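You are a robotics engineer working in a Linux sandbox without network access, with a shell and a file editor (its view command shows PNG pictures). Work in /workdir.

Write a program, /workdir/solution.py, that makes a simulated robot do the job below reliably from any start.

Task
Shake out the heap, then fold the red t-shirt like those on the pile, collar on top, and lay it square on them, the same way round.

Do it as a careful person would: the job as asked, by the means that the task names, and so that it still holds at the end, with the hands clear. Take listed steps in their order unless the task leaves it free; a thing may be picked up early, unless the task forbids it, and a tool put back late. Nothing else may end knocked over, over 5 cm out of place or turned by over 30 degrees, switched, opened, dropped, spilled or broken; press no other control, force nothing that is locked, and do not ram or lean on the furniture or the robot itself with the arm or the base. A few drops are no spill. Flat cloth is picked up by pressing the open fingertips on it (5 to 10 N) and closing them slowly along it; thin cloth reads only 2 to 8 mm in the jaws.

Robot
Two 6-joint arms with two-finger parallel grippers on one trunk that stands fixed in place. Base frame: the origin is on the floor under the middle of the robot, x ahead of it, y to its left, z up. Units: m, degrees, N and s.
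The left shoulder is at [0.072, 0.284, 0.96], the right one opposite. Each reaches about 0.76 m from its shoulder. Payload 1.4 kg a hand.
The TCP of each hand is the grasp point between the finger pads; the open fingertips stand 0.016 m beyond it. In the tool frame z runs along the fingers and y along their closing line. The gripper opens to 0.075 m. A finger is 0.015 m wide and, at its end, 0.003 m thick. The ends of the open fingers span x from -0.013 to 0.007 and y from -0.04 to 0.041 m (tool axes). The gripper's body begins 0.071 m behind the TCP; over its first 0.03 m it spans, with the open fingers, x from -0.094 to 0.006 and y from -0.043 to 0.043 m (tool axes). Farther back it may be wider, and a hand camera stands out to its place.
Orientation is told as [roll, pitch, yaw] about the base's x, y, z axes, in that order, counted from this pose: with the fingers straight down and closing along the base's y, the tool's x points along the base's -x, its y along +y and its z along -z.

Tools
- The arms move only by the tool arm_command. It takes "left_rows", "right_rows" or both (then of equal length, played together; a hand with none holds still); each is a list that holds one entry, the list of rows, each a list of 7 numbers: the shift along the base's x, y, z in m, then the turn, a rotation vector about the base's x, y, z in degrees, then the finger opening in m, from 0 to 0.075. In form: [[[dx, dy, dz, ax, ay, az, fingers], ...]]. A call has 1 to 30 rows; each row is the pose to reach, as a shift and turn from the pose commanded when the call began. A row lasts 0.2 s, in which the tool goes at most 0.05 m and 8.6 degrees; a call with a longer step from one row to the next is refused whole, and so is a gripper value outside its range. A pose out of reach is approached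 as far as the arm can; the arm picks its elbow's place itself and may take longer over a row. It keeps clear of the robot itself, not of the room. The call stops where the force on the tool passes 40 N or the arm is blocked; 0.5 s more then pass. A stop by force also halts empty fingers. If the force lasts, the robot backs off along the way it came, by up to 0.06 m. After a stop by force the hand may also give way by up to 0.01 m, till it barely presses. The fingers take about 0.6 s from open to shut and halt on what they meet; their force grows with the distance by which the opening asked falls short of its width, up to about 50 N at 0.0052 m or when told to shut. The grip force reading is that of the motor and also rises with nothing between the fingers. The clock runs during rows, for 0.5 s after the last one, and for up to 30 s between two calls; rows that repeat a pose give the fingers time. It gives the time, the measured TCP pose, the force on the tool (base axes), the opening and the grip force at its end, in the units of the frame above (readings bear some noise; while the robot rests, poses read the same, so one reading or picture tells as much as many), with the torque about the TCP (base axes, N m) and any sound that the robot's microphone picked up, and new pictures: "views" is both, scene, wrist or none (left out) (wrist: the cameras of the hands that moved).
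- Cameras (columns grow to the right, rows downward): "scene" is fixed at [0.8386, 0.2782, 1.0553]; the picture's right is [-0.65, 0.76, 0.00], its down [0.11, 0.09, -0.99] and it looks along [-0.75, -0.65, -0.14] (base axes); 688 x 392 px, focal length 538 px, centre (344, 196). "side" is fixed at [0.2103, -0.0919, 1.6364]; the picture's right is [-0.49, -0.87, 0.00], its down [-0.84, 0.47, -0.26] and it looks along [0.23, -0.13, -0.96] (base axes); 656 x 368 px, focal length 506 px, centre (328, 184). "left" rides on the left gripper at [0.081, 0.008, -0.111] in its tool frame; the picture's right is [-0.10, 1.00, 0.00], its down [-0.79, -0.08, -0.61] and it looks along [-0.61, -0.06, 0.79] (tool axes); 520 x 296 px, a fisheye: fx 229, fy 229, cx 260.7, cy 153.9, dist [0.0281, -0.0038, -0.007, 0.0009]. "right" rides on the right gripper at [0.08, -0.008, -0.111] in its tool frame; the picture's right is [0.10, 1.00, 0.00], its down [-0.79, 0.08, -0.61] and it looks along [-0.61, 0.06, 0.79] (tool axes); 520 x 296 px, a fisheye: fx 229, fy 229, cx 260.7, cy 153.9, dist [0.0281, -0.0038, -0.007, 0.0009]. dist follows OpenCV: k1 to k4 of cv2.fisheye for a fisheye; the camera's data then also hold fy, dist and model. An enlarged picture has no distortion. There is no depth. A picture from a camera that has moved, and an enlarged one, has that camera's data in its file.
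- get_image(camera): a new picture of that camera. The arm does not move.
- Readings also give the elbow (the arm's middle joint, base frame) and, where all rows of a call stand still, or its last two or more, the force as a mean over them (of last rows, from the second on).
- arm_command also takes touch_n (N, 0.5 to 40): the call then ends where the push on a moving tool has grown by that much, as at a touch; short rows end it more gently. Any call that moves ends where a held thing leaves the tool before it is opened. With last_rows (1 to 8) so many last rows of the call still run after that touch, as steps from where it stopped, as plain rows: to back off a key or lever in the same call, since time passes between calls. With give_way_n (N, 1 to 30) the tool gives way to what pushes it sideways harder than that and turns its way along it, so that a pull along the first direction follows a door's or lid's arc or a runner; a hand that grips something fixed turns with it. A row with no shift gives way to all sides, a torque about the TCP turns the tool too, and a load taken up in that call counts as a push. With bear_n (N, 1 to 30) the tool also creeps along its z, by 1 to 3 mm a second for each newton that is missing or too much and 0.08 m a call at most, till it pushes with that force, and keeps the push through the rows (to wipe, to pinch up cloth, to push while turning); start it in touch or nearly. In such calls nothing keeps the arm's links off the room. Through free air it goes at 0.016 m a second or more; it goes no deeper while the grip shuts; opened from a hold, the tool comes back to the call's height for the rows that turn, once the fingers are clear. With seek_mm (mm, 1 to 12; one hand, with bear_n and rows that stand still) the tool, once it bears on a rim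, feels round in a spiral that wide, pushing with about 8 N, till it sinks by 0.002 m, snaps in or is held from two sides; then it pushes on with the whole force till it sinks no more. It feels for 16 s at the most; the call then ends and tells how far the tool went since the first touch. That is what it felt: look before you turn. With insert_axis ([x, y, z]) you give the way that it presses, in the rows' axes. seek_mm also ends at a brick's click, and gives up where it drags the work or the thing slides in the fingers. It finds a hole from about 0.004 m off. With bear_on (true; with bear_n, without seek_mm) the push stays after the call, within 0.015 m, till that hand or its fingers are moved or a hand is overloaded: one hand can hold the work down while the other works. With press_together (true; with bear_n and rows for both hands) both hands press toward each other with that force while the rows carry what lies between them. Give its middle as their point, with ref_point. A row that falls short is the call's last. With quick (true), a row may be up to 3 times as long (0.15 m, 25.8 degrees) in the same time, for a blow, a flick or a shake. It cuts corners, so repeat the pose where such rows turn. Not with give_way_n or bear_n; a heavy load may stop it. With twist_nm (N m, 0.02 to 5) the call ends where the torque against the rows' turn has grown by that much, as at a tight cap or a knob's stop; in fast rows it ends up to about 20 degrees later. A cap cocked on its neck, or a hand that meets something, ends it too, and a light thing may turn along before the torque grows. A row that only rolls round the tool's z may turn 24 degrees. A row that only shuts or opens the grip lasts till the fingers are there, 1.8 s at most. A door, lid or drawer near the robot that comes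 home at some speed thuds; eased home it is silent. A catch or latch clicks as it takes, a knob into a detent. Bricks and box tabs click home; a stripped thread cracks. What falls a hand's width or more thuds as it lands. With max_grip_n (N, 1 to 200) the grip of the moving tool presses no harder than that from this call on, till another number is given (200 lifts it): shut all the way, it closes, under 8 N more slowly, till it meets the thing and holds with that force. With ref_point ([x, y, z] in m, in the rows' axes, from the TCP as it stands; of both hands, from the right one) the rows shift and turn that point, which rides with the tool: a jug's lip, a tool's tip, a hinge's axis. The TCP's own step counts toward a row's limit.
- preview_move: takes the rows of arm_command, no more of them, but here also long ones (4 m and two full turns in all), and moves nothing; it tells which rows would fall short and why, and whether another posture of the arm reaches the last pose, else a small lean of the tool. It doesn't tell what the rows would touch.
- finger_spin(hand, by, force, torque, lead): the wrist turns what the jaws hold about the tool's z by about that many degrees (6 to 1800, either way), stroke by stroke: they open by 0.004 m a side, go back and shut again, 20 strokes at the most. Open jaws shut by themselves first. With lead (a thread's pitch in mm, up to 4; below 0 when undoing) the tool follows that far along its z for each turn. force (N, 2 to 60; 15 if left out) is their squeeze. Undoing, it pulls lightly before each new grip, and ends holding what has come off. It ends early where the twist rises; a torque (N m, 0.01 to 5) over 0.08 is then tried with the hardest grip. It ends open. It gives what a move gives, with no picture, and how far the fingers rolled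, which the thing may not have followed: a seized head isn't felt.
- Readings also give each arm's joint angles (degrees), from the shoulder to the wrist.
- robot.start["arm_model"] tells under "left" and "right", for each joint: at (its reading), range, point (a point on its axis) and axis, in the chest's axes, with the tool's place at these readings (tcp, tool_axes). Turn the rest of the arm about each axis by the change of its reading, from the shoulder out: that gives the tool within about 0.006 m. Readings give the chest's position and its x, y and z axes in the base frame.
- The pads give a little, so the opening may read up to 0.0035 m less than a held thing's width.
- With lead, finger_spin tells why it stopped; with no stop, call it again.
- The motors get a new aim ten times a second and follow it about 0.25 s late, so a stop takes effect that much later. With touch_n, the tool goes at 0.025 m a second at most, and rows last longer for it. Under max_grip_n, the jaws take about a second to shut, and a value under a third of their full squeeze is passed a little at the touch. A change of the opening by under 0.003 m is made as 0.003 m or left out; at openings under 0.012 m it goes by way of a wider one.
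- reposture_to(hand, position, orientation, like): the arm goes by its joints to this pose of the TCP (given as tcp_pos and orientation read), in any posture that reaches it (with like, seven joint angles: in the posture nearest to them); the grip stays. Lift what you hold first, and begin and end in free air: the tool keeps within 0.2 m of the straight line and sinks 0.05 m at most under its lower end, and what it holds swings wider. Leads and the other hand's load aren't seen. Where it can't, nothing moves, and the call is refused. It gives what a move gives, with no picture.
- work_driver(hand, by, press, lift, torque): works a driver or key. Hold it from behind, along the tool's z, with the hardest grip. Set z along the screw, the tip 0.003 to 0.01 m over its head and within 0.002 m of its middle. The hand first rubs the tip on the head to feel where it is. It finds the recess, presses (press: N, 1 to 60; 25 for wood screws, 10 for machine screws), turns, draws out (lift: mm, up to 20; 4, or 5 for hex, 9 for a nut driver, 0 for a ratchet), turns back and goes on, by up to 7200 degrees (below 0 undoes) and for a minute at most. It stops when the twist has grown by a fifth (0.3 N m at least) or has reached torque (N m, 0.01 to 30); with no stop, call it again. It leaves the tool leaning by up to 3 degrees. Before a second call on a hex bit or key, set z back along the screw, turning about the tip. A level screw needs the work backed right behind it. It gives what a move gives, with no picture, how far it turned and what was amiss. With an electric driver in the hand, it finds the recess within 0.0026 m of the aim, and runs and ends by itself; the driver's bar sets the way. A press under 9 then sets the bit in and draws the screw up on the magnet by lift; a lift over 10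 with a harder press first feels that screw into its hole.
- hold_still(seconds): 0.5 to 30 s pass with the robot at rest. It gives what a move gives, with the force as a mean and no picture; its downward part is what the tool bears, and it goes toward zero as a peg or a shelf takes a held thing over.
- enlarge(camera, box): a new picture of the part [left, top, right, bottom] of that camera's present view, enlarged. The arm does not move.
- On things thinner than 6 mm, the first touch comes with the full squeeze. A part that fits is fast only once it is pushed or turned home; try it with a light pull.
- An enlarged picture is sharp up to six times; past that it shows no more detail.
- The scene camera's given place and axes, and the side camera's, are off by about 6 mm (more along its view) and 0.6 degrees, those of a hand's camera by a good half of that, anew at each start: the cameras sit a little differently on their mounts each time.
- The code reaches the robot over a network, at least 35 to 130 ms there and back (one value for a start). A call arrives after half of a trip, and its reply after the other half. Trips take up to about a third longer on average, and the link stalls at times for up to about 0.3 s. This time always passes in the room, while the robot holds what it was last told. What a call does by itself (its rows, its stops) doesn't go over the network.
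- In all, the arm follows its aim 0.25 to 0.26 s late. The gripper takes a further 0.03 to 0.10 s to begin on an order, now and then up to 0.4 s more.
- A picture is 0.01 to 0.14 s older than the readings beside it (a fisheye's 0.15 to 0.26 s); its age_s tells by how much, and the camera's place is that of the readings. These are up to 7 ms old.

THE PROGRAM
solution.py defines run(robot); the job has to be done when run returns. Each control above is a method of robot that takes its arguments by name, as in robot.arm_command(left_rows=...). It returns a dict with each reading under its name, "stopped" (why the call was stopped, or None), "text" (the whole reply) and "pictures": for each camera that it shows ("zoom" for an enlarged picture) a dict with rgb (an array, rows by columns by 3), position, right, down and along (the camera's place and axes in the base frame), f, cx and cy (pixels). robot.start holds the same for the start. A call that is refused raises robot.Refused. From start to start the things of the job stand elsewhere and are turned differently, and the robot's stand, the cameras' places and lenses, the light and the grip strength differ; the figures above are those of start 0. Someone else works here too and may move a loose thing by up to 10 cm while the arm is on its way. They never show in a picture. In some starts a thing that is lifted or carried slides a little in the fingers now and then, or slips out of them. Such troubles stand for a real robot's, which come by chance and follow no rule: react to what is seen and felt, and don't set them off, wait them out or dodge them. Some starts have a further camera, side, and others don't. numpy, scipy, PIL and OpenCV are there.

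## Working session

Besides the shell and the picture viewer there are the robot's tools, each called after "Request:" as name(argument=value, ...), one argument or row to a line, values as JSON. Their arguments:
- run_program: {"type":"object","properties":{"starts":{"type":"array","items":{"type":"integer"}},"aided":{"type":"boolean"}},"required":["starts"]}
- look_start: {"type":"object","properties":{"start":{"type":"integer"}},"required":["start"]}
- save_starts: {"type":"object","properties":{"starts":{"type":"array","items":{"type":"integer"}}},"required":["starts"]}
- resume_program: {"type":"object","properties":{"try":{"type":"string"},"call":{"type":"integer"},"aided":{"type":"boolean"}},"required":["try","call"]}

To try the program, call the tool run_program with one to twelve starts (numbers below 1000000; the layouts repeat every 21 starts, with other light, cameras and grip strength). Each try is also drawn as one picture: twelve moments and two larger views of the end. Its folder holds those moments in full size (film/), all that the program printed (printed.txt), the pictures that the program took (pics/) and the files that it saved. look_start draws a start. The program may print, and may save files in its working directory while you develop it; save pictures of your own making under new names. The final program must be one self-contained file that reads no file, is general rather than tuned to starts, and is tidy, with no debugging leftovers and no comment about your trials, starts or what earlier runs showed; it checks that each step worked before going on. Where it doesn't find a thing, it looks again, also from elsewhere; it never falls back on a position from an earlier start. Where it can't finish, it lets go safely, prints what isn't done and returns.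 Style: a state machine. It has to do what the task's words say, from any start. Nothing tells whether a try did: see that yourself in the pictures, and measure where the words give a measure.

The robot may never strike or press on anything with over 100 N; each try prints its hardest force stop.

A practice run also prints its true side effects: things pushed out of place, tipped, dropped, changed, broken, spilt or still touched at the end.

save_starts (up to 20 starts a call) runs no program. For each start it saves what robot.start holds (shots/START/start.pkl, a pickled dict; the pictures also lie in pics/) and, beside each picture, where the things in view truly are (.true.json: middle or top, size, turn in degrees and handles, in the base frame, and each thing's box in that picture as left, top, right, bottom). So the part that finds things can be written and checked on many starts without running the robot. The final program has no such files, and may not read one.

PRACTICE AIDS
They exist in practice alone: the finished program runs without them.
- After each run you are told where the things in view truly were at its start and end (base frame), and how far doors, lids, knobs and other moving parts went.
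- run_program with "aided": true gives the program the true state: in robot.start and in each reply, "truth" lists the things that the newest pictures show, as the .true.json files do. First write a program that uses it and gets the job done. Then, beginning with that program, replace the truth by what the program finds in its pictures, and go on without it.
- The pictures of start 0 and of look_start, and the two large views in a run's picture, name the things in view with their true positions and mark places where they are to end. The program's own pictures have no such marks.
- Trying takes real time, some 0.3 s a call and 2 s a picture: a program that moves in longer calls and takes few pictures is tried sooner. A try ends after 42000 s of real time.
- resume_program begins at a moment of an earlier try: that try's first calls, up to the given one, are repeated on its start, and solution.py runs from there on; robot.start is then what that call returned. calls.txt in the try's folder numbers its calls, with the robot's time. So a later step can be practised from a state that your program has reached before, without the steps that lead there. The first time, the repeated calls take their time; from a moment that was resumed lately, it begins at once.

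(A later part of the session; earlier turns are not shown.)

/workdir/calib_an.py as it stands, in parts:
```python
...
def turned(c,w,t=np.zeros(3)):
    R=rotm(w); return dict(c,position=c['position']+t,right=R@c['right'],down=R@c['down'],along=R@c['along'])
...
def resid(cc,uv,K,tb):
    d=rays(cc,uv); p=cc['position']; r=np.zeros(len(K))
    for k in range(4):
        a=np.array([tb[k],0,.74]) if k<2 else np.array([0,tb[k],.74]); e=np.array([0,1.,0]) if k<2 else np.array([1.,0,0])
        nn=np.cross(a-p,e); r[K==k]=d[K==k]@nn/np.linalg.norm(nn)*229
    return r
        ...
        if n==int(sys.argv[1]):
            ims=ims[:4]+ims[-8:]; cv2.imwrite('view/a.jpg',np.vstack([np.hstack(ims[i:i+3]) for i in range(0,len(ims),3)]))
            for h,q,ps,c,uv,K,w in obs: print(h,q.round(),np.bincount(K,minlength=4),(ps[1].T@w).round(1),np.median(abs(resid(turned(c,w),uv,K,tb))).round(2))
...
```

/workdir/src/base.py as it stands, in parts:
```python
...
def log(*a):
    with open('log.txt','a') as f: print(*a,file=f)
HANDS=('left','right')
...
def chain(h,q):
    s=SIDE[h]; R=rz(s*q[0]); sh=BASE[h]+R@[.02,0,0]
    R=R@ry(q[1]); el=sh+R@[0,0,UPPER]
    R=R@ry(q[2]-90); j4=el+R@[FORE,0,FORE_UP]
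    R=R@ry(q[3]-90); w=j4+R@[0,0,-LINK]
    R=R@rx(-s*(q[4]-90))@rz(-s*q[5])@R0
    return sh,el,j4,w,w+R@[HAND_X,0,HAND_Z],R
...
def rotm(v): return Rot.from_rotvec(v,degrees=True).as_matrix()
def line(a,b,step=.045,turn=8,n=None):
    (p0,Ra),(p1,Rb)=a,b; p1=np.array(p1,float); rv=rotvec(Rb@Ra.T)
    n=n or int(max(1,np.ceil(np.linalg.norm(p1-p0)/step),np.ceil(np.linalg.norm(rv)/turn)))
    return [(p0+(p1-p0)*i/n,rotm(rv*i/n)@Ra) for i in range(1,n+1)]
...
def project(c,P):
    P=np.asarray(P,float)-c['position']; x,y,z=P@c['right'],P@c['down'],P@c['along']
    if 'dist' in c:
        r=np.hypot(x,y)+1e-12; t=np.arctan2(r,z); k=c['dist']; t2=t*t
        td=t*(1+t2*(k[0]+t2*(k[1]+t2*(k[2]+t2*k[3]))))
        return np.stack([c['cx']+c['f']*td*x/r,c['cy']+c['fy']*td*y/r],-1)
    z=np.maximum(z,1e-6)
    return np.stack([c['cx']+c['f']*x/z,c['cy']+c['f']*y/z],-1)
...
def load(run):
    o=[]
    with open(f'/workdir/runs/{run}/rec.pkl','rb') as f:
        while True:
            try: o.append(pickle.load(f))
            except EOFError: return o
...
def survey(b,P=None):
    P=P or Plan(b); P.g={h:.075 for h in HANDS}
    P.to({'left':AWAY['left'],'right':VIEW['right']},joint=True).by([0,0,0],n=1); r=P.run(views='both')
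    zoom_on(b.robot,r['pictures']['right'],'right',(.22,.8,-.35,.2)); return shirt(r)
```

```bash
cd /workdir; cat > /tmp/fit.py <<'E'
import sys; sys.path.insert(0,'/workdir')
from calib_an import *
D=pickle.load(open('/tmp/edges.pkl','rb'))
np.set_printoptions(precision=1)
# free 6-dof per picture where >=3 edges are seen
for n in (0,1,2,3,5,6):
    tb,obs=D[n]; print('start',n,tb*100)
    for i,(h,q,(p,R),c,uv,K,w) in enumerate(obs):
        if (np.bincount(K,minlength=4)>8).sum()<3 or i not in(0,1,2,3,4,5,6): continue
        def cc(x): return turned(c,x[:3],x[3:]/1000+(rotm(x[:3])-np.eye(3))@(c['position']-p))
        s=least_squares(lambda x:np.r_[resid(cc(x),uv,K,tb),x[3:]/30],np.r_[w,0,0,0],loss='cauchy',f_scale=.4); x=s.x
        print('  ',h[0],q.round(),'rot',x[:3],'tcp',x[3:].round(),'res %.2f'%np.median(abs(s.fun)),np.bincount(K,minlength=4))
E
python3 /tmp/fit.py
```

```text
start 0 [  30.  100. -105.   35.]
   l [51. 32. 62. 84. 90. 51.] rot [ 4.7  3.1 -0.8] tcp [ 3. -2. 11.] res 0.17 [82  3 33 29]
   r [ -2. -10. 113.  77.  90.  -3.] rot [-1.8  0.8  2.1] tcp [3. 4. 2.] res 0.09 [102   0  44  33]
   l [20. -0. 71. 70. 90.  0.] rot [ 2.1  5.6 -0.9] tcp [  4.  10. -12.] res 0.16 [72 86 58 30]
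   r [-45.  37.  38.  83.  90.  -0.] rot [-0.3  2.1  1.8] tcp [  3.  -9. -11.] res 0.04 [21 52 45  0]
   l [45. 18. 52. 65. 90.  0.] rot [4.4 3.3 0.1] tcp [  3.  -5. -26.] res 0.06 [ 62 115  35   0]
   l [20. 22. 76. 76. 90. -0.] rot [ 1.8  4.4 -1.1] tcp [-4.  5.  4.] res 0.06 [103   1  58  12]
start 1 [  25.   95. -105.   35.]
   l [ 0.  4. 93. 83. 90. -0.] rot [ 0.   3.5 -1.5] tcp [14.  2. 26.] res 0.15 [57 53 13 41]
   r [  2.  -4. 101.  83.  90.   2.] rot [ 1.1  0.9 -4.7] tcp [  2. -33.  12.] res 0.16 [102  11  46  52]
   l [20.  0. 71. 70. 90.  0.] rot [ 1.7  0.1 -0.9] tcp [-23.   1.   1.] res 0.06 [  0 103  55  21]
   r [-45.  36.  40.  82.  90.   0.] rot [ 2.7 -0.7 -3.6] tcp [-1. -6. -4.] res 0.07 [21 51 45  0]
   l [45. 17. 53. 65. 90.  0.] rot [ 2.1 -0.4 -0.1] tcp [  2. -20. -14.] res 0.07 [ 57 106  44   0]
   l [20. 22. 77. 75. 90.  0.] rot [ 1.4  0.3 -1.7] tcp [ 1. -5. 13.] res 0.08 [66  4 54 37]
start 2 [  25.   95. -110.   30.]
   l [ -0.   4. 100.  76.  90.  -0.] rot [ 1.   1.  -0.2] tcp [-1.  4. -2.] res 0.09 [46 63  0 36]
   r [  3.  -4. 107.  76.  90.   3.] rot [-0.5  2.6  3.9] tcp [2. 0. 1.] res 0.16 [88  0 24 30]
   l [20. -1. 73. 69. 90.  0.] rot [1.6 0.6 0.6] tcp [-24.   6.  -1.] res 0.07 [  0 102  53  24]
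   r [-45.  36.  39.  82.  90.   0.] rot [1.8 3.  3.5] tcp [ -1.  -5. -16.] res 0.10 [23 61 38  0]
   l [45. 17. 52. 66. 90. -0.] rot [2.3 0.1 1.1] tcp [ -1. -16. -15.] res 0.07 [ 57 104  46   0]
   l [20. 23. 76. 76. 90. -0.] rot [-1.5  0.5  0.4] tcp [-14.  30. -65.] res 0.11 [57 15 47 14]
start 3 [  25.   95. -110.   30.]
   l [51. 32. 63. 86. 90. 51.] rot [ 0.2 -0.9  0.7] tcp [-10. -53.  33.] res 0.26 [86 28 25 30]
   r [-12.   5.  98.  77.  90. -12.] rot [ 1.5 -2.4  2.4] tcp [ -1. -32.   3.] res 0.10 [86 21 31 42]
   l [20.  0. 70. 70. 90.  0.] rot [-0.9 -2.6 -0.3] tcp [-28.  -0.   7.] res 0.10 [  0 116  53  19]
   r [-45.  37.  38.  83.  90.  -0.] rot [-1.  -1.5  2.3] tcp [ -7. -17.  -8.] res 0.07 [20 59 43  0]
   l [45. 17. 54. 65. 90.  0.] rot [-1.5 -1.9 -0.3] tcp [ -8. -29.  -6.] res 0.10 [ 56 106  50   0]
   l [20. 22. 76. 76. 90.  0.] rot [-0.8 -2.4 -0.1] tcp [-4. -5. 12.] res 0.14 [64  8 53 27]
start 5 [  30.  100. -105.   35.]
   l [50. 30. 65. 85. 90. 50.] rot [ 1.3 -1.4  2.4] tcp [ -5. -41.  21.] res 0.19 [90 26 36 27]
   r [-12.  -2. 106.  76.  90. -12.] rot [-0.5  0.1  0.6] tcp [  1. -32.   1.] res 0.21 [101  11  48  52]
   l [21. -1. 72. 69. 91.  1.] rot [-1.2 -1.2  2.1] tcp [-28.  -5.   9.] res 0.08 [  0 116  55  25]
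   r [-45.  35.  41.  82.  90.  -0.] rot [-0.4  1.  -0.5] tcp [  1.  -6. -13.] res 0.06 [22 50 45  0]
   l [45. 17. 53. 65. 90.  0.] rot [-1.2 -0.4  2.5] tcp [ -3. -23.  -5.] res 0.08 [ 53 112  48   0]
   l [20. 23. 76. 76. 90.  0.] rot [ 0.2 -1.9  1.9] tcp [-2. -5.  6.] res 0.06 [78  7 53 32]
start 6 [  30.  100. -110.   30.]
   l [  0.   4. 100.  77.  90.  -0.] rot [-0.1 -1.1 -1.7] tcp [ 8. -2. 15.] res 0.13 [57 54 15 36]
   r [ -8.  -7. 110.  77.  90.  -9.] rot [-2.5  0.4  3.7] tcp [ 2. 24. -1.] res 0.24 [90  3 38 31]
   l [20. -0. 72. 69. 90. -0.] rot [-0.4 -2.6 -2.5] tcp [20. 11. -5.] res 0.11 [ 31 115  58  22]
   r [-45.  36.  39.  82.  90.  -0.] rot [-1.1  2.3  2.7] tcp [ -2.  -7. -11.] res 0.05 [25 57 42  0]
   l [45. 17. 53. 65. 90.  0.] rot [-0.1 -2.7 -0.1] tcp [  0. -31.  -6.] res 0.08 [ 59 111  45   0]
   l [20. 22. 76. 76. 90.  0.] rot [-0.4 -3.2 -1.7] tcp [ 1. -7. -2.] res 0.08 [100   0  58  22]
```

```bash
cd /workdir; cat > /tmp/fit.py <<'E'
import sys; sys.path.insert(0,'/workdir')
from calib_an import *
D=pickle.load(open('/tmp/edges.pkl','rb'))
np.set_printoptions(precision=1)
for n in (0,1,2,3,5,6,7,8,9):
    tb,obs=D[n]; O=[o for o in obs if (np.bincount(o[5],minlength=4)>8).sum()>=3][:7]
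    def f(x):
        out=[]
        for i,(h,q,(p,R),c,uv,K,w) in enumerate(O):
            y=x[4+6*i:10+6*i]; out+=[resid(turned(c,y[:3],y[3:]/1000+(rotm(y[:3])-np.eye(3))@(c['position']-p)),uv,K,tb+x[:4]/1000),y[3:]/12]
        return np.concatenate(out)
    s=least_squares(f,np.r_[0,0,0,0,np.concatenate([np.r_[o[6],0,0,0] for o in O])],loss='cauchy',f_scale=.5); x=s.x
    print(n,tb*100,x[:4].round(),' '.join(o[0][0]+str(x[7+6*i:10+6*i].round().astype(int)).replace('  ',' ') for i,o in enumerate(O)))
E
python3 /tmp/fit.py
```

```text
0 [  30.  100. -105.   35.] [-1. 16. -7. -8.] l[3 5 3] r[3 1 2] l[ -5  0 -13] r[ 2 -3 -2] l[ 1 13 -17] l[-5 -1 0] r[-1 -3 -1]
1 [  25.   95. -105.   35.] [ 0. 11. 11. -3.] l[ 1 -1 2] r[ 3 -3 7] l[-3 0 -4] r[-1 12 2] l[ 2 6 -8] l[-1 -2 1] r[-1 0 6]
2 [  25.   95. -110.   30.] [  2.  23. -14.  -5.] l[-2 -2 0] r[4 0 2] l[-3 1 1] r[ 2 -2 -5] l[ 1 3 -3] l[-2 1 1] r[ 1 -1 -14]
3 [  25.   95. -110.   30.] [ 6. 19. 10. -1.] l[ 0 -2 -1] r[ 5 -1 -1] l[-1 0 3] r[-1 2 -1] l[-2 1 2] l[-1 -1 1] r[3 0 0]
5 [  30.  100. -105.   35.] [ 2. 22.  4.  1.] l[ 1 -1 0] r[ 1 -3 1] l[-2 -2 7] r[ 3 11 -3] l[-3 9 6] l[ 0 0 -1] r[ 0 0 -3]
6 [  30.  100. -110.   30.] [-0. 19.  5.  5.] l[ 2 2 -2] r[ 1 -2 3] l[ 1 -2 7] r[-3 13 -1] l[-2 4 5] l[ 0 -3 -1] r[ 1 -1 -5]
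7 [  20.   90. -110.   30.] [-3. 18. -6. -1.] l[ 1 -1 0] r[ 0 -2 7] l[-1 -1 -4] r[-3 2 3] l[ 3 5 -6] l[ 1 -1 0] r[-1 0 5]
8 [  20.   90. -105.   35.] [ 3. 16.  6. -5.] l[-1 -3 -1] r[ 4 -2 0] l[ -3  2 -11] r[-1 -1 2] l[ 1 12 -10] l[-2 1 0] r[2 0 1]
9 [  25.   95. -105.   35.] [-2. 15.  4.  0.] l[ 3 2 -2] r[-3 2 3] l[ 0 -4 2] r[ 0 18 0] l[ 0 -1 1] l[ 2 -2 -1] r[-2 0 2]
```

```bash
cd /workdir
cat vsearch.py; python3 - <<'E'
import pickle,numpy as np,cv2
m,c=pickle.load(open('/workdir/hand_masks.pkl','rb')); print({k:(v.shape,v.dtype,v.mean()) for k,v in m.items()}); print({k:{a:b for a,b in v.items() if a!='rgb'} for k,v in c.items()} if isinstance(c,dict) and isinstance(list(c.values())[0],dict) else c)
E
```

```text
import sys,pickle; sys.path.insert(0,'/workdir/src')
from base import *
from scipy.optimize import differential_evolution
masks={}; cams={}
for h in HANDS:
    ims=[];T=[]
    for s in range(12):
        L=pickle.load(open(f'runs/006_start{s}/log.pkl','rb'))
        ims+=[r['pictures'][h]['rgb'].max(2) for r in L[:6]]
    m=np.percentile(np.array(ims),70,axis=0)>90
    m=cv2.morphologyEx(m.astype(np.uint8),cv2.MORPH_OPEN,np.ones((15,15),np.uint8)); m[240:,130:400]=0
    masks[h]=m; c=L[0]['pictures'][h]; p,R=pose(L[0],h)
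    cams[h]=dict(c,position=R.T@(c['position']-p),right=R.T@c['right'],down=R.T@c['down'],along=R.T@c['along']); del cams[h]['rgb']
pickle.dump((masks,cams),open('hand_masks.pkl','wb'))
cv2.imwrite('view/m.png',np.hstack(list(masks.values()))*255)
def cam(h,p,R):
    c=cams[h]; return dict(c,position=p+R@c['position'],right=R@c['right'],down=R@c['down'],along=R@c['along'])
if __name__=='__main__':
  for h,cx,cy,ax,ay in [('right',.5,-.08,.27,.3),('left',.5,-.08,.27,.3),('right',.37,-.32,.2,.2),('right',.52,-.74,.25,.22),('left',.55,.06,.28,.24)]:
    D=cv2.distanceTransform(np.pad(masks[h],1),cv2.DIST_L2,3)[1:-1,1:-1]
    X,Y=np.meshgrid(np.linspace(-ax,ax,13)+cx,np.linspace(-ay,ay,13)+cy); P=np.stack([X,Y,0*X+.74],-1).reshape(-1,3)
    def f(q,show=False):
        ch=chain(h,q); p,R=ch[4:]; c=cam(h,p,R); uv=project(c,P).round().astype(int)
        ok=(uv[:,0]>=0)&(uv[:,0]<520)&(uv[:,1]>=0)&(uv[:,1]<296)
        v=np.zeros(len(P)); v[ok]=np.minimum(D[uv[ok,1],uv[ok,0]]/8,1)
        d=P-c['position']; n=np.linalg.norm(d,axis=1); cs=-d[:,2]/n
        sc=(v*cs**1.0).mean()-10*max(0,.9-p[2])-10*max(0,.2-p[0])-10*max(0,.2-c['position'][0])
        if show: print(h,(cx,cy),'q',q.round(),'tcp',p,'cam',c['position'],'vis %.2f cos %.2f'%(v.mean(),cs.mean()))
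        return -sc
    for seed in range(2):
        r=differential_evolution(f,list(zip([-90,-50,35,-84,6,-114],[90,80,160,84,174,114])),seed=seed,maxiter=60,popsize=15,tol=1e-3,polish=False); f(r.x,True)
{'left': ((296, 520), dtype('uint8'), np.float64(0.7784693347193348)), 'right': ((296, 520), dtype('uint8'), np.float64(0.773024948024948))}
{'left': {'position': array([ 0.07992751,  0.00824785, -0.1116369 ]), 'right': array([-0.09654542,  0.99529876,  0.00204608]), 'down': array([-0.78687876, -0.07499908, -0.61264314]), 'along': array([-0.6096194 , -0.06078214,  0.79039773]), 'f': 229.0, 'cx': 260.7, 'cy': 153.9, 'fy': 229.0, 'dist': array([ 0.0281, -0.0038, -0.007 ,  0.0009]), 'model': 'fisheye', 'age_s': 0.208}, 'right': {'position': array([ 0.08029836, -0.00688235, -0.11062196]), 'right': array([0.09748857, 0.99526581, 0.00238959]), 'down': array([-0.78634979,  0.07843412, -0.6126911 ]), 'along': array([-0.60997253,  0.05774397,  0.79030463]), 'f': 229.0, 'cx': 260.7, 'cy': 153.9, 'fy': 229.0, 'dist': array([ 0.0281, -0.0038, -0.007 ,  0.0009]), 'model': 'fisheye', 'age_s': 0.215}}
```

```bash
cd /workdir; cat > vs2.py <<'E'
import sys,pickle; sys.path.insert(0,'/workdir/src')
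from base import *
from scipy.optimize import differential_evolution
masks,cams=pickle.load(open('/workdir/hand_masks.pkl','rb'))
L=load('010_start7'); shut={}
for h in HANDS:
    m=np.zeros((296,520),np.uint8); cv2.circle(m,(260,154),255,1,-1)
    cv2.fillPoly(m,[np.array([[255,115],[270,115],[335,215],[335,235],[385,245],[385,296],[140,296],[140,240],[190,235],[190,210]])],0); shut[h]=m
def cam(h,p,R):
    c=cams[h]; return dict(c,position=p+R@c['position'],right=R@c['right'],down=R@c['down'],along=R@c['along'])
if __name__=='__main__':
  for h,box in [('right',(.16,.92,-.40,.28)),('left',(.16,.92,-.40,.28)),('left',(.2,.92,-.2,.42)),('right',(.2,.85,-1.0,-.5))]:
    D=cv2.distanceTransform(np.pad(shut[h],1),cv2.DIST_L2,3)[1:-1,1:-1]
    X,Y=np.meshgrid(np.linspace(*box[:2],13),np.linspace(*box[2:],13)); P=np.stack([X,Y,0*X+.74],-1).reshape(-1,3)
    def f(q,show=False):
        ch=chain(h,q); p,R=ch[4:]; c=cam(h,p,R); uv=project(c,P).round().astype(int)
        ok=(uv[:,0]>=0)&(uv[:,0]<520)&(uv[:,1]>=0)&(uv[:,1]<296)
        v=np.zeros(len(P)); v[ok]=np.minimum(D[uv[ok,1],uv[ok,0]]/10,1)
        d=P-c['position']; n=np.linalg.norm(d,axis=1); cs=-d[:,2]/n
        sc=v.mean()*2+cs.mean()-10*max(0,.9-p[2])-10*max(0,.2-p[0])-10*max(0,.2-c['position'][0])
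        if show: print(h,box,'q',q.round().astype(int).tolist(),'tcp',p,'cam',c['position'],'vis %.3f cos %.2f'%(v.mean(),cs.mean()))
        return -sc
    for seed in range(3):
        r=differential_evolution(f,list(zip([-90,-50,30,-83,7,-113],[90,80,160,83,173,113])),seed=seed,maxiter=80,popsize=15,tol=1e-4,polish=False); f(r.x,True)
E
python3 vs2.py
```

```text
right (0.16, 0.92, -0.4, 0.28) q [-50, 4, 58, 83, 36, 112] tcp [ 0.387 -0.442  1.287] cam [ 0.319 -0.429  1.405] vis 0.963 cos 0.80
right (0.16, 0.92, -0.4, 0.28) q [-9, -20, 54, 82, 80, -93] tcp [ 0.295 -0.349  1.336] cam [ 0.202 -0.435  1.389] vis 0.971 cos 0.76
right (0.16, 0.92, -0.4, 0.28) q [51, -23, 48, 83, 105, -113] tcp [ 0.24  -0.208  1.398] cam [ 0.204 -0.317  1.472] vis 0.951 cos 0.83
left (0.16, 0.92, -0.4, 0.28) q [-48, -6, 71, 82, 34, 113] tcp [0.364 0.394 1.279] cam [0.294 0.392 1.397] vis 0.990 cos 0.76
left (0.16, 0.92, -0.4, 0.28) q [33, -14, 35, 83, 83, -112] tcp [0.262 0.196 1.426] cam [0.23  0.315 1.486] vis 0.982 cos 0.81
left (0.16, 0.92, -0.4, 0.28) q [35, -16, 39, 82, 85, -113] tcp [0.257 0.193 1.421] cam [0.227 0.312 1.483] vis 0.982 cos 0.81
left (0.2, 0.92, -0.2, 0.42) q [12, -8, 43, 83, 100, -90] tcp [0.348 0.311 1.347] cam [0.258 0.392 1.413] vis 0.974 cos 0.82
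left (0.2, 0.92, -0.2, 0.42) q [64, -14, 49, 83, 116, -112] tcp [0.261 0.136 1.372] cam [0.231 0.232 1.466] vis 0.973 cos 0.86
left (0.2, 0.92, -0.2, 0.42) q [63, -12, 46, 83, 116, -112] tcp [0.27  0.129 1.375] cam [0.238 0.225 1.469] vis 0.972 cos 0.86
right (0.2, 0.85, -1.0, -0.5) q [-33, 9, 31, 74, 104, -103] tcp [ 0.333 -0.576  1.367] cam [ 0.219 -0.559  1.439] vis 0.992 cos 0.86
right (0.2, 0.85, -1.0, -0.5) q [-66, 16, 31, 68, 65, 113] tcp [ 0.333 -0.641  1.357] cam [ 0.308 -0.53   1.434] vis 0.999 cos 0.88
right (0.2, 0.85, -1.0, -0.5) q [-21, 4, 34, 76, 118, -96] tcp [ 0.325 -0.528  1.373] cam [ 0.21  -0.503  1.443] vis 0.998 cos 0.84
```

```bash
cd /workdir
cat > src/p1_geom.py <<'E'
"""Shake out a red t-shirt, fold it like those on the pile and lay it on them."""
import cv2
import numpy as np
from scipy.ndimage import map_coordinates
from scipy.optimize import least_squares, minimize
from scipy.spatial.transform import Rotation

HANDS = ('left', 'right')
TABLE_Z = 0.74
UP = np.array([0., 0., 1.])


class Trouble(Exception):
    """A step did not work; the message says how."""


# ---------------------------------------------------------------- geometry

def rx(a):
    c, s = np.cos(np.radians(a)), np.sin(np.radians(a))
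    return np.array([[1, 0, 0], [0, c, -s], [0, s, c]])


def ry(a):
    c, s = np.cos(np.radians(a)), np.sin(np.radians(a))
    return np.array([[c, 0, s], [0, 1, 0], [-s, 0, c]])


def rz(a):
    c, s = np.cos(np.radians(a)), np.sin(np.radians(a))
    return np.array([[c, -s, 0], [s, c, 0], [0, 0, 1]])


def to_rotvec(R):
    return Rotation.from_matrix(R).as_rotvec(degrees=True)


def from_rotvec(v):
    return Rotation.from_rotvec(v, degrees=True).as_matrix()


def heading(v):
    return float(np.degrees(np.arctan2(v[1], v[0])))


def wrap(a, period=360):
    return (a + period / 2) % period - period / 2


def unit(v):
    return v / np.linalg.norm(v, axis=-1, keepdims=True)


def at_height(xy, z):
    xy = np.asarray(xy, float)[..., :2]
    return np.concatenate([xy, np.full(xy.shape[:-1] + (1,), z)], -1)


class Frame:
    """A place and heading on the table: u runs along the heading, v to its left."""

    def __init__(self, x, y, angle):
        self.origin, self.angle = np.array([x, y], float), float(angle)
        self.axes = rz(angle)[:2, :2]

    def world(self, uv):
        return self.origin + np.asarray(uv, float) @ self.axes.T

    def local(self, xy):
        return (np.asarray(xy, float)[..., :2] - self.origin) @ self.axes


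# -------------------------------------------------------------- kinematics

DOWN = np.diag([-1., 1., -1.])
SIDE = {'left': 1., 'right': -1.}
BASE = {'left': np.array([0.06, 0.3, 0.96]), 'right': np.array([0.06, -0.3, 0.96])}
UPPER_ARM, FOREARM, FOREARM_RISE, WRIST_LINK = 0.264, 0.245, 0.06, 0.074
WRIST_TO_TCP = np.array([0.044, 0., 0.1663])
FINGERTIP = 0.016
JOINT_LOW = np.array([-148., -88., 18., -88., 2., -118.])
JOINT_HIGH = np.array([173., 118., 175., 88., 178., 118.])


def tool(yaw=0., lean=0., roll=0.):
    """Fingers down, leaned towards the heading `yaw`, closing across it unless rolled."""
    return rz(yaw) @ ry(-lean) @ rz(roll) @ DOWN


def forward(hand, q):
    s = -SIDE[hand]
    R = rz(s * q[0])
    p = BASE[hand] + R @ [0.02, 0, 0]
    R = R @ ry(q[1])
    p = p + R @ [0, 0, UPPER_ARM]
    R = R @ ry(q[2] - 90)
    p = p + R @ [FOREARM, 0, FOREARM_RISE]
    R = R @ ry(q[3] - 90)
    p = p + R @ [0, 0, -WRIST_LINK]
    R = R @ rx(-s * (q[4] - 90)) @ rz(-s * q[5]) @ DOWN
    return p + R @ WRIST_TO_TCP, R


def inverse(hand, p, R):
    s = -SIDE[hand]
    w = p - R @ WRIST_TO_TCP - BASE[hand]
    azimuth = heading(w)
    M = rz(-azimuth) @ R @ DOWN
    pitch = np.arctan2(M[0, 2], M[2, 2])
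    swing = np.degrees(np.arcsin(np.clip(-M[1, 2], -1, 1)))
    roll = np.degrees(np.arctan2(M[1, 0], M[1, 1]))
    x = np.hypot(w[0], w[1]) - 0.02 + WRIST_LINK * np.sin(pitch)
    z = w[2] + WRIST_LINK * np.cos(pitch)
    fore = np.hypot(FOREARM, FOREARM_RISE)
    c = (x * x + z * z - UPPER_ARM ** 2 - fore ** 2) / (2 * UPPER_ARM * fore)
    if abs(c) > 1:
        return None
    bend = np.arccos(c)
    q2 = np.degrees(np.arctan2(x, z) - np.arctan2(fore * np.sin(bend), UPPER_ARM + fore * c))
    q3 = np.degrees(bend + np.arctan2(FOREARM_RISE, FOREARM))
    return np.array([s * azimuth, q2, q3, np.degrees(pitch) - q2 - q3 + 180, 90 - s * swing, -s * roll])


def slack(hand, p, R):
    """Degrees left to the nearest joint limit; negative when the pose is out of reach."""
    q = inverse(hand, np.asarray(p, float), R)
    return -99. if q is None else min((q - JOINT_LOW).min(), (JOINT_HIGH - q).min())


def read_pose(reply, hand):
    turn = Rotation.from_euler('xyz', reply[hand + '_orientation'], degrees=True)
    return np.array(reply[hand + '_tcp_pos']), turn.as_matrix() @ DOWN
E
cat > src/p3_cam.py <<'E'


# ----------------------------------------------------------------- cameras

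class View:
    """A picture with its camera, which may be turned about the fingertips to correct it."""

    def __init__(self, picture, pivot):
        self.picture, self.rgb, self.pivot = picture, picture['rgb'], pivot
        self.correct(np.zeros(3))

    def correct(self, turn, shift=0.):
        c, R = self.picture, from_rotvec(turn)
        self.turn, self.shift = turn, shift
        self.position = self.pivot + R @ (c['position'] - self.pivot) + shift
        self.axes = R @ np.array([c['right'], c['down'], c['along']]).T
        return self

    def _distort(self, angle):
        k, a = self.picture['dist'], angle * angle
        return 1 + a * (k[0] + a * (k[1] + a * (k[2] + a * k[3])))

    def project(self, points):
        c = self.picture
        x, y, z = np.moveaxis((np.asarray(points, float) - self.position) @ self.axes, -1, 0)
        if 'dist' in c:
            r = np.hypot(x, y) + 1e-12
            angle = np.arctan2(r, z)
            scale = angle * self._distort(np.minimum(angle, 1.4)) / r
        else:
            scale = 1 / np.maximum(z, 1e-6)
        return np.stack([c['cx'] + c['f'] * scale * x, c['cy'] + c.get('fy', c['f']) * scale * y], -1)

    def rays(self, pixels):
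        c = self.picture
        x = (pixels[..., 0] - c['cx']) / c['f']
        y = (pixels[..., 1] - c['cy']) / c.get('fy', c['f'])
        z = np.ones_like(x)
        if 'dist' in c:
            angle = r = np.hypot(x, y) + 1e-12
            for _ in range(6):
                angle = r / self._distort(angle)
            z = r / np.tan(angle)
        return unit(np.stack([x, y, z], -1)) @ self.axes.T

    def on_plane(self, pixels, z):
        d = self.rays(np.asarray(pixels, float))
        return self.position + d * ((z - self.position[2]) / d[..., 2])[..., None]


def sample(image, pixels, order=1):
    return map_coordinates(image, [pixels[..., 1], pixels[..., 0]], order=order)


def clear_of_hand(view, opening=0.075):
    """Mask of the pixels that neither the gripper nor the lens's rim covers."""
    height, width = view.rgb.shape[:2]
    mask = np.zeros((height, width), np.uint8)
    if 'dist' not in view.picture:
        return mask + 1
    cv2.circle(mask, (260, 154), 250, 1, -1)
    mask[:2] = mask[-2:] = 0
    for s in (-1, 1):
        finger = np.array([(-8, 108), (12, 108), (100, 215), (100, 296), (-8, 296)], float)
        finger[:, 0] = 260 + s * (finger[:, 0] + 760 * opening)
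        cv2.fillPoly(mask, [finger.astype(np.int32)], 0)
    mask[212:, 130:395] = 0
    return mask


class EdgeFinder:
    """Finds the table's four edges (near, far, right, left) in one hand-camera view."""

    INWARD = np.array([[1., 0, 0], [-1, 0, 0], [0, 1, 0], [0, -1, 0]])

    def __init__(self, view, opening):
        self.view, self.clear = view, clear_of_hand(view, opening)
        lab = cv2.GaussianBlur(cv2.cvtColor(view.rgb, cv2.COLOR_RGB2LAB).astype(np.float32), (0, 0), 0.9)
        seeds = view.project(at_height(np.mgrid[0.45:0.8:0.04, -0.7:0.25:0.04].reshape(2, -1).T, TABLE_Z))
        seeds = seeds[sample(self.clear, seeds, 0) > 0]
        colours = np.array([sample(lab[..., i], seeds) for i in range(3)]).T
        top = np.median(colours[colours[:, 0] >= np.median(colours[:, 0])], 0) if len(seeds) else np.zeros(3)
        self.likeness = np.minimum(lab[..., 0], top[0] + 25) - 3 * np.linalg.norm(lab[..., 1:] - top[1:], axis=-1)
        self.on_table = np.clip((self.likeness / max(top[0], 1) - 0.55) / 0.15, 0, 1) * self.clear
        self.pixels, self.edges = np.zeros((0, 2)), np.zeros(0, int)

    def _line(self, edge, offset, span, slope=0., count=60):
        """Pixels along an edge and the pixel directions that lead onto the table."""
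        along = np.linspace(*span, count)
        across = np.asarray(offset)[..., None] + np.asarray(slope)[..., None] * (along - np.mean(span))
        along = np.broadcast_to(along, across.shape)
        points = at_height(np.stack([across, along] if edge < 2 else [along, across], -1), TABLE_Z)
        pixels = self.view.project(points)
        normal = unit(np.gradient(pixels, axis=-2))[..., ::-1] * [1, -1]
        inward = self.view.project(points + 0.003 * self.INWARD[edge]) - pixels
        return pixels, normal * np.sign((normal * inward).sum(-1, keepdims=True))

    def strength(self, edge, offset, span, slope=0.):
        pixels, inward = self._line(edge, offset, span, slope)
        inner, outer = pixels + 2.5 * inward, pixels - 2.5 * inward
        step = np.clip(sample(self.likeness, inner) - sample(self.likeness, outer), 0, 40)
        weight = sample(self.on_table, inner) * sample(self.on_table, pixels + 10 * inward)
        return (step * weight * sample(self.clear, outer, 0)).mean(-1)

    def trace(self, edge, offset, span, slope=0., reach=4):
        """Replace this edge's pixels by the steepest steps found close to the given line."""
        pixels, inward = self._line(edge, offset, span, slope, 100)
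        s = np.arange(-reach - 1, reach + 1.01, 0.5)
        across = pixels[:, None] + s[:, None] * inward[:, None]
        profile = sample(self.likeness, across)
        step = profile[:, 4:] - profile[:, :-4]
        rows, best = np.arange(len(step)), step.argmax(1).clip(1, step.shape[1] - 2)
        a, b, c = (step[rows, best + i] for i in (-1, 0, 1))
        found = pixels + (s[2:-2][best] + 0.25 * (a - c) / np.minimum(a - 2 * b + c, -1e-6))[:, None] * inward
        good = (b > 8) & (b >= a) & (b >= c) & (sample(self.clear, across, 0).min(1) > 0)
        good &= sample(self.on_table, across[:, -1]) > 0.5
        keep = self.edges != edge
        self.pixels = np.vstack([self.pixels[keep], found[good]])
        self.edges = np.r_[self.edges[keep], np.full(good.sum(), edge)]

    def search(self, edge, limits, span):
        offset, slope = np.meshgrid(np.arange(*limits, 0.005), np.arange(-0.16, 0.161, 0.008))
        strength = self.strength(edge, offset, span, slope)
        best = np.unravel_index(strength.argmax(), strength.shape)
        if strength[best] > 6:
            self.trace(edge, offset[best], span, slope[best])
            return offset[best]

    def misfit(self, table):
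        """How far, in pixels, the traced pixels lie off the table's edges."""
        corners = at_height([(table[0], 0), (table[1], 0), (0, table[2]), (0, table[3])], TABLE_Z)
        normals = unit(np.cross(corners - self.view.position, np.cross(self.INWARD, UP)))
        return (self.view.rays(self.pixels) * normals[self.edges]).sum(1) * self.view.picture['f']


def edge_span(table, edge):
    low, high = table[2:] if edge < 2 else table[:2]
    return low + 0.02, high - 0.02


def fit_table(finders, table, free):
    """Turn each view about its fingertips so that all agree on one table; returns the table."""
    def apply(x):
        for finder, y in zip(finders, x[4:].reshape(-1, 6)):
            finder.view.correct(y[:3], y[3:] / 1000)
        return table + x[:4] * free / 1000

    def errors(x):
        moved = apply(x)
        misfits = np.concatenate([f.misfit(moved) for f in finders])
        softened = np.sign(misfits) * np.sqrt(np.log1p((misfits / scale) ** 2))
        return np.r_[0.5 * softened, x[:4] / 100, (x[4:].reshape(-1, 6) / [3, 3, 3, 3, 3, 3]).ravel()]

    x = np.r_[np.zeros(4), np.concatenate([np.r_[f.view.turn, np.zeros(3)] for f in finders])]
    for scale in (3., 0.6):
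        x = least_squares(errors, x, max_nfev=25).x
    return apply(x)


def find_table(finders):
    """Edges of the table as (near x, far x, right y, left y); corrects the views on the way."""
    near = [f.search(0, (0.12, 0.55), (-0.8, 0.25)) for f in finders]
    if all(x is None for x in near):
        return None
    near = np.median([x for x in near if x is not None])
    left = [f.search(3, (0.15, 0.6), (near + 0.05, near + 0.5)) for f in finders]
    if all(y is None for y in left):
        return None
    left = np.median([y for y in left if y is not None])
    table = fit_table(finders, np.array([near, near + 0.6, left - 1.2, left]), np.array([1, 0, 0, 1]))
    for edge, offsets in ((1, table[0] + np.arange(0.5, 1.0, 0.01)), (2, table[3] - np.arange(1.0, 1.8, 0.01))):
        table[edge] = offsets[sum(f.strength(edge, offsets, edge_span(table, edge)) for f in finders).argmax()]
    for reach in (6, 3):
        for finder in finders:
            for edge in range(4):
                finder.trace(edge, table[edge], edge_span(table, edge), reach=reach)
        table = fit_table(finders, table, np.ones(4))
    return table
E
cat > build.py <<'E'
import glob
open('/workdir/src/prog.py','w').write(''.join(open(f).read() for f in sorted(glob.glob('/workdir/src/p[0-9]_*.py'))))
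E
python3 build.py; cat > /tmp/t.py <<'E'
import sys,time,pickle; sys.path.insert(0,'/workdir/src')
import base; from prog import *
np.set_printoptions(precision=1,suppress=True)
for n in range(21):
    R=[pickle.load(open(f'/workdir/shots/{n}/start.pkl','rb'))]; use=[(R[0],h) for h in HANDS]
    if len(sys.argv)>1:
        try: L=base.load(f'008_start{n}')
        except: continue
        use+=[(L[1][3],'right'),(L[2][3],'right'),(L[2][3],'left')]
    t=time.time(); F=[EdgeFinder(View(r['pictures'][h],read_pose(r,h)[0]),.075) for r,h in use]
    tb=find_table(F)
    print(n,tb*100,'err',(wrap(tb[[0,3]]*1000,50)).round(),[(np.bincount(f.edges,minlength=4).tolist(),round(float(np.median(abs(f.misfit(tb)))),2)) for f in F[:2]],'%.1fs'%(time.time()-t))
E
python3 /tmp/t.py; python3 /tmp/t.py 1
```

```text
0 [  29.5   85.3 -109.4   31.2] err [-5. 12.] [([70, 0, 0, 66], 0.16), ([71, 1, 63, 59], 0.08)] 1.8s
1 [  24.7   94.4 -101.8   34.6] err [-3. -4.] [([45, 39, 23, 68], 0.09), ([83, 6, 81, 86], 0.12)] 1.2s
2 [  25.    96.7 -109.4   29.6] err [-0. -4.] [([40, 46, 0, 60], 0.1), ([73, 22, 40, 54], 0.13)] 1.2s
3 [  25.3   89.8 -107.2   32. ] err [ 3. 20.] [([64, 18, 6, 59], 0.19), ([71, 1, 50, 81], 0.07)] 1.5s
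4 [  34.4   96.4 -103.2   35.5] err [-6.  5.] [([80, 2, 48, 57], 0.07), ([88, 1, 88, 74], 0.1)] 1.4s
5 [  29.9  102.7 -105.1   35. ] err [-1. -0.] [([75, 17, 61, 46], 0.15), ([81, 6, 83, 78], 0.1)] 1.8s
6 [  29.7  101.3 -108.4   30.4] err [-3.  4.] [([45, 39, 24, 59], 0.14), ([76, 15, 65, 44], 0.16)] 1.7s
7 [  19.6   90.3 -108.7   30.1] err [-4.  1.] [([24, 47, 0, 65], 0.06), ([74, 14, 54, 79], 0.07)] 1.2s
8 [  20.1   91.2 -104.2   34.7] err [ 1. -3.] [([31, 45, 9, 73], 0.09), ([38, 12, 66, 66], 0.06)] 1.2s
9 [  24.7   95.8 -103.9   34.8] err [-3. -2.] [([40, 43, 4, 68], 0.09), ([79, 15, 58, 67], 0.07)] 1.7s
10 [  33.7  105.7 -103.9   35.3] err [-13.   3.] [([60, 31, 44, 52], 0.07), ([97, 0, 96, 72], 0.06)] 1.2s
11 [  29.7   94.1 -104.    37.5] err [ -3. -25.] [([78, 9, 0, 70], 0.14), ([89, 0, 83, 63], 0.11)] 1.3s
12 [ 20.1  87.8 -98.5  42. ] err [ 1. 20.] [([57, 17, 12, 80], 0.09), ([36, 1, 64, 62], 0.06)] 1.2s
13 [  25.    86.4 -102.1   40.4] err [-0.  4.] [([76, 2, 11, 81], 0.14), ([77, 2, 63, 80], 0.08)] 1.2s
14 [  19.1   82.9 -112.7   25.6] err [-9.  6.] [([25, 0, 0, 64], 0.08), ([22, 2, 50, 80], 0.07)] 0.8s
15 [  20.    92.7 -101.6   39.8] err [ 0. -2.] [([60, 24, 41, 59], 0.06), ([34, 9, 77, 46], 0.07)] 0.9s
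16 [  24.9   96.5 -104.6   35. ] err [-1. -0.] [([44, 43, 14, 73], 0.08), ([85, 1, 90, 84], 0.06)] 0.8s
17 [  24.6   79.7 -119.8   26.1] err [-4. 11.] [([60, 1, 0, 72], 0.13), ([70, 1, 16, 69], 0.09)] 0.9s
18 [ 38.7  96.4 -97.7  42.6] err [-13. -24.] [([60, 5, 10, 85], 0.06), ([79, 1, 87, 57], 0.1)] 1.0s
19 [  25.1   97.1 -104.7   35.5] err [1. 5.] [([69, 18, 47, 58], 0.09), ([49, 8, 76, 74], 0.1)] 0.8s
20 [  29.7   97.2 -104.1   36.9] err [-3. 19.] [([80, 11, 6, 64], 0.19), ([78, 1, 85, 38], 0.09)] 1.1s
0 [  29.5  101.7 -105.1   33.9] err [ -5. -11.] [([70, 14, 56, 50], 0.2), ([79, 12, 75, 45], 0.18)] 5.0s
1 [  25.    96.4 -103.4   34.9] err [-0. -1.] [([44, 39, 24, 68], 0.11), ([83, 6, 81, 84], 0.11)] 2.9s
2 [ 24.9  98.  -71.5  29.4] err [-1. -6.] [([56, 24, 1, 59], 0.14), ([97, 0, 12, 53], 0.21)] 3.3s
3 [  25.4   96.  -108.2   29.9] err [ 4. -1.] [([67, 18, 43, 52], 0.21), ([70, 16, 54, 72], 0.08)] 3.8s
5 [  29.9  101.1 -103.6   34.9] err [-1. -1.] [([75, 17, 61, 48], 0.23), ([83, 6, 83, 80], 0.15)] 4.1s
6 [  29.6  100.3 -107.7   30.2] err [-4.  2.] [([46, 39, 24, 59], 0.12), ([74, 15, 65, 44], 0.19)] 4.9s
7 [  19.8   92.5 -110.4   30.1] err [-2.  1.] [([23, 48, 0, 64], 0.05), ([73, 14, 54, 76], 0.12)] 3.4s
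8 [  20.1   90.6 -103.6   34.6] err [ 1. -4.] [([31, 46, 9, 73], 0.11), ([38, 12, 66, 67], 0.06)] 4.9s
9 [  24.8   96.8 -104.8   34.8] err [-2. -2.] [([40, 43, 4, 68], 0.09), ([79, 15, 58, 66], 0.09)] 4.7s
12 [  20.    93.9 -101.1   41.7] err [ 0. 17.] [([57, 0, 11, 72], 0.1), ([33, 11, 66, 67], 0.11)] 4.3s
13 [  25.    97.3 -100.6   40.3] err [-0.  3.] [([77, 13, 27, 65], 0.17), ([77, 7, 70, 78], 0.13)] 3.7s
14 [  19.4   90.8 -109.4   29.6] err [-6. -4.] [([23, 24, 36, 59], 0.09), ([22, 10, 60, 82], 0.06)] 3.0s
```

```bash
cd /workdir; cat > /tmp/t.py <<'E'
import sys,time,pickle; sys.path.insert(0,'/workdir/src')
import base; from prog import *
np.set_printoptions(precision=2,suppress=True,linewidth=200)
ims=[]; H=np.zeros((500,600))
for n in range(23):
    r=pickle.load(open(f'/workdir/shots/{n}/start.pkl','rb'))
    for h in HANDS:
        v=View(r['pictures'][h],read_pose(r,h)[0]); im=cv2.GaussianBlur(v.rgb.astype(np.float32),(0,0),.8)+3
        P=v.project(at_height(np.mgrid[0.45:0.8:0.02,-1:.3:.02].reshape(2,-1).T,.74)); P=P[sample(clear_of_hand(v),P,0)>0]
        c=np.array([sample(im[...,i],P) for i in range(3)]).T; w=np.median(c[c[:,2]>=np.median(c[:,2])],0)
        if h=='right': print(n,w.round(),end=' ')
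        P=v.project(at_height(np.mgrid[0.25:0.8:0.002,-.95:.3:.002].reshape(2,-1).T,.74)); P=P[sample(clear_of_hand(v),P,0)>0]
        c=np.log(np.array([sample(im[...,i],P) for i in range(3)]).T/w)
        H+=np.histogram2d(c[:,2]-c[:,1],c[:,0]-c[:,1],bins=(500,600),range=((-1.5,1),(-1,2)))[0]
im=cv2.applyColorMap((np.log1p(H)*35).clip(0,255).astype(np.uint8),cv2.COLORMAP_INFERNO)
for k in range(0,600,50): cv2.putText(im,'%.2f'%(k/200-1),(k,495),0,.35,(255,255,255)); cv2.line(im,(k,480),(k,486),(255,255,255)); cv2.putText(im,'%.2f'%(k/200-1.5),(0,k),0,.35,(255,255,255))
cv2.imwrite('view/a.jpg',im)
E
python3 /tmp/t.py
```

```text
0 [170. 155. 134.] 1 [175. 168. 157.] 2 [161. 153. 132.] 3 [162. 145. 127.] 4 [165. 152. 132.] 5 [150. 140. 127.] 6 [147. 138. 121.] 7 [204. 190. 167.] 8 [155. 146. 124.] 9 [142. 137. 121.] 10 [162. 159. 138.] 11 [152. 141. 123.] 12 [138. 130. 111.] 13 [154. 143. 122.] 14 [140. 135. 122.] 15 [181. 170. 144.] 16 [186. 172. 145.] 17 [193. 177. 155.] 18 [158. 150. 131.] 19 [148. 139. 120.] 20 [163. 150. 128.] 21 [144. 135. 119.] 22 [182. 177. 153.] 
```

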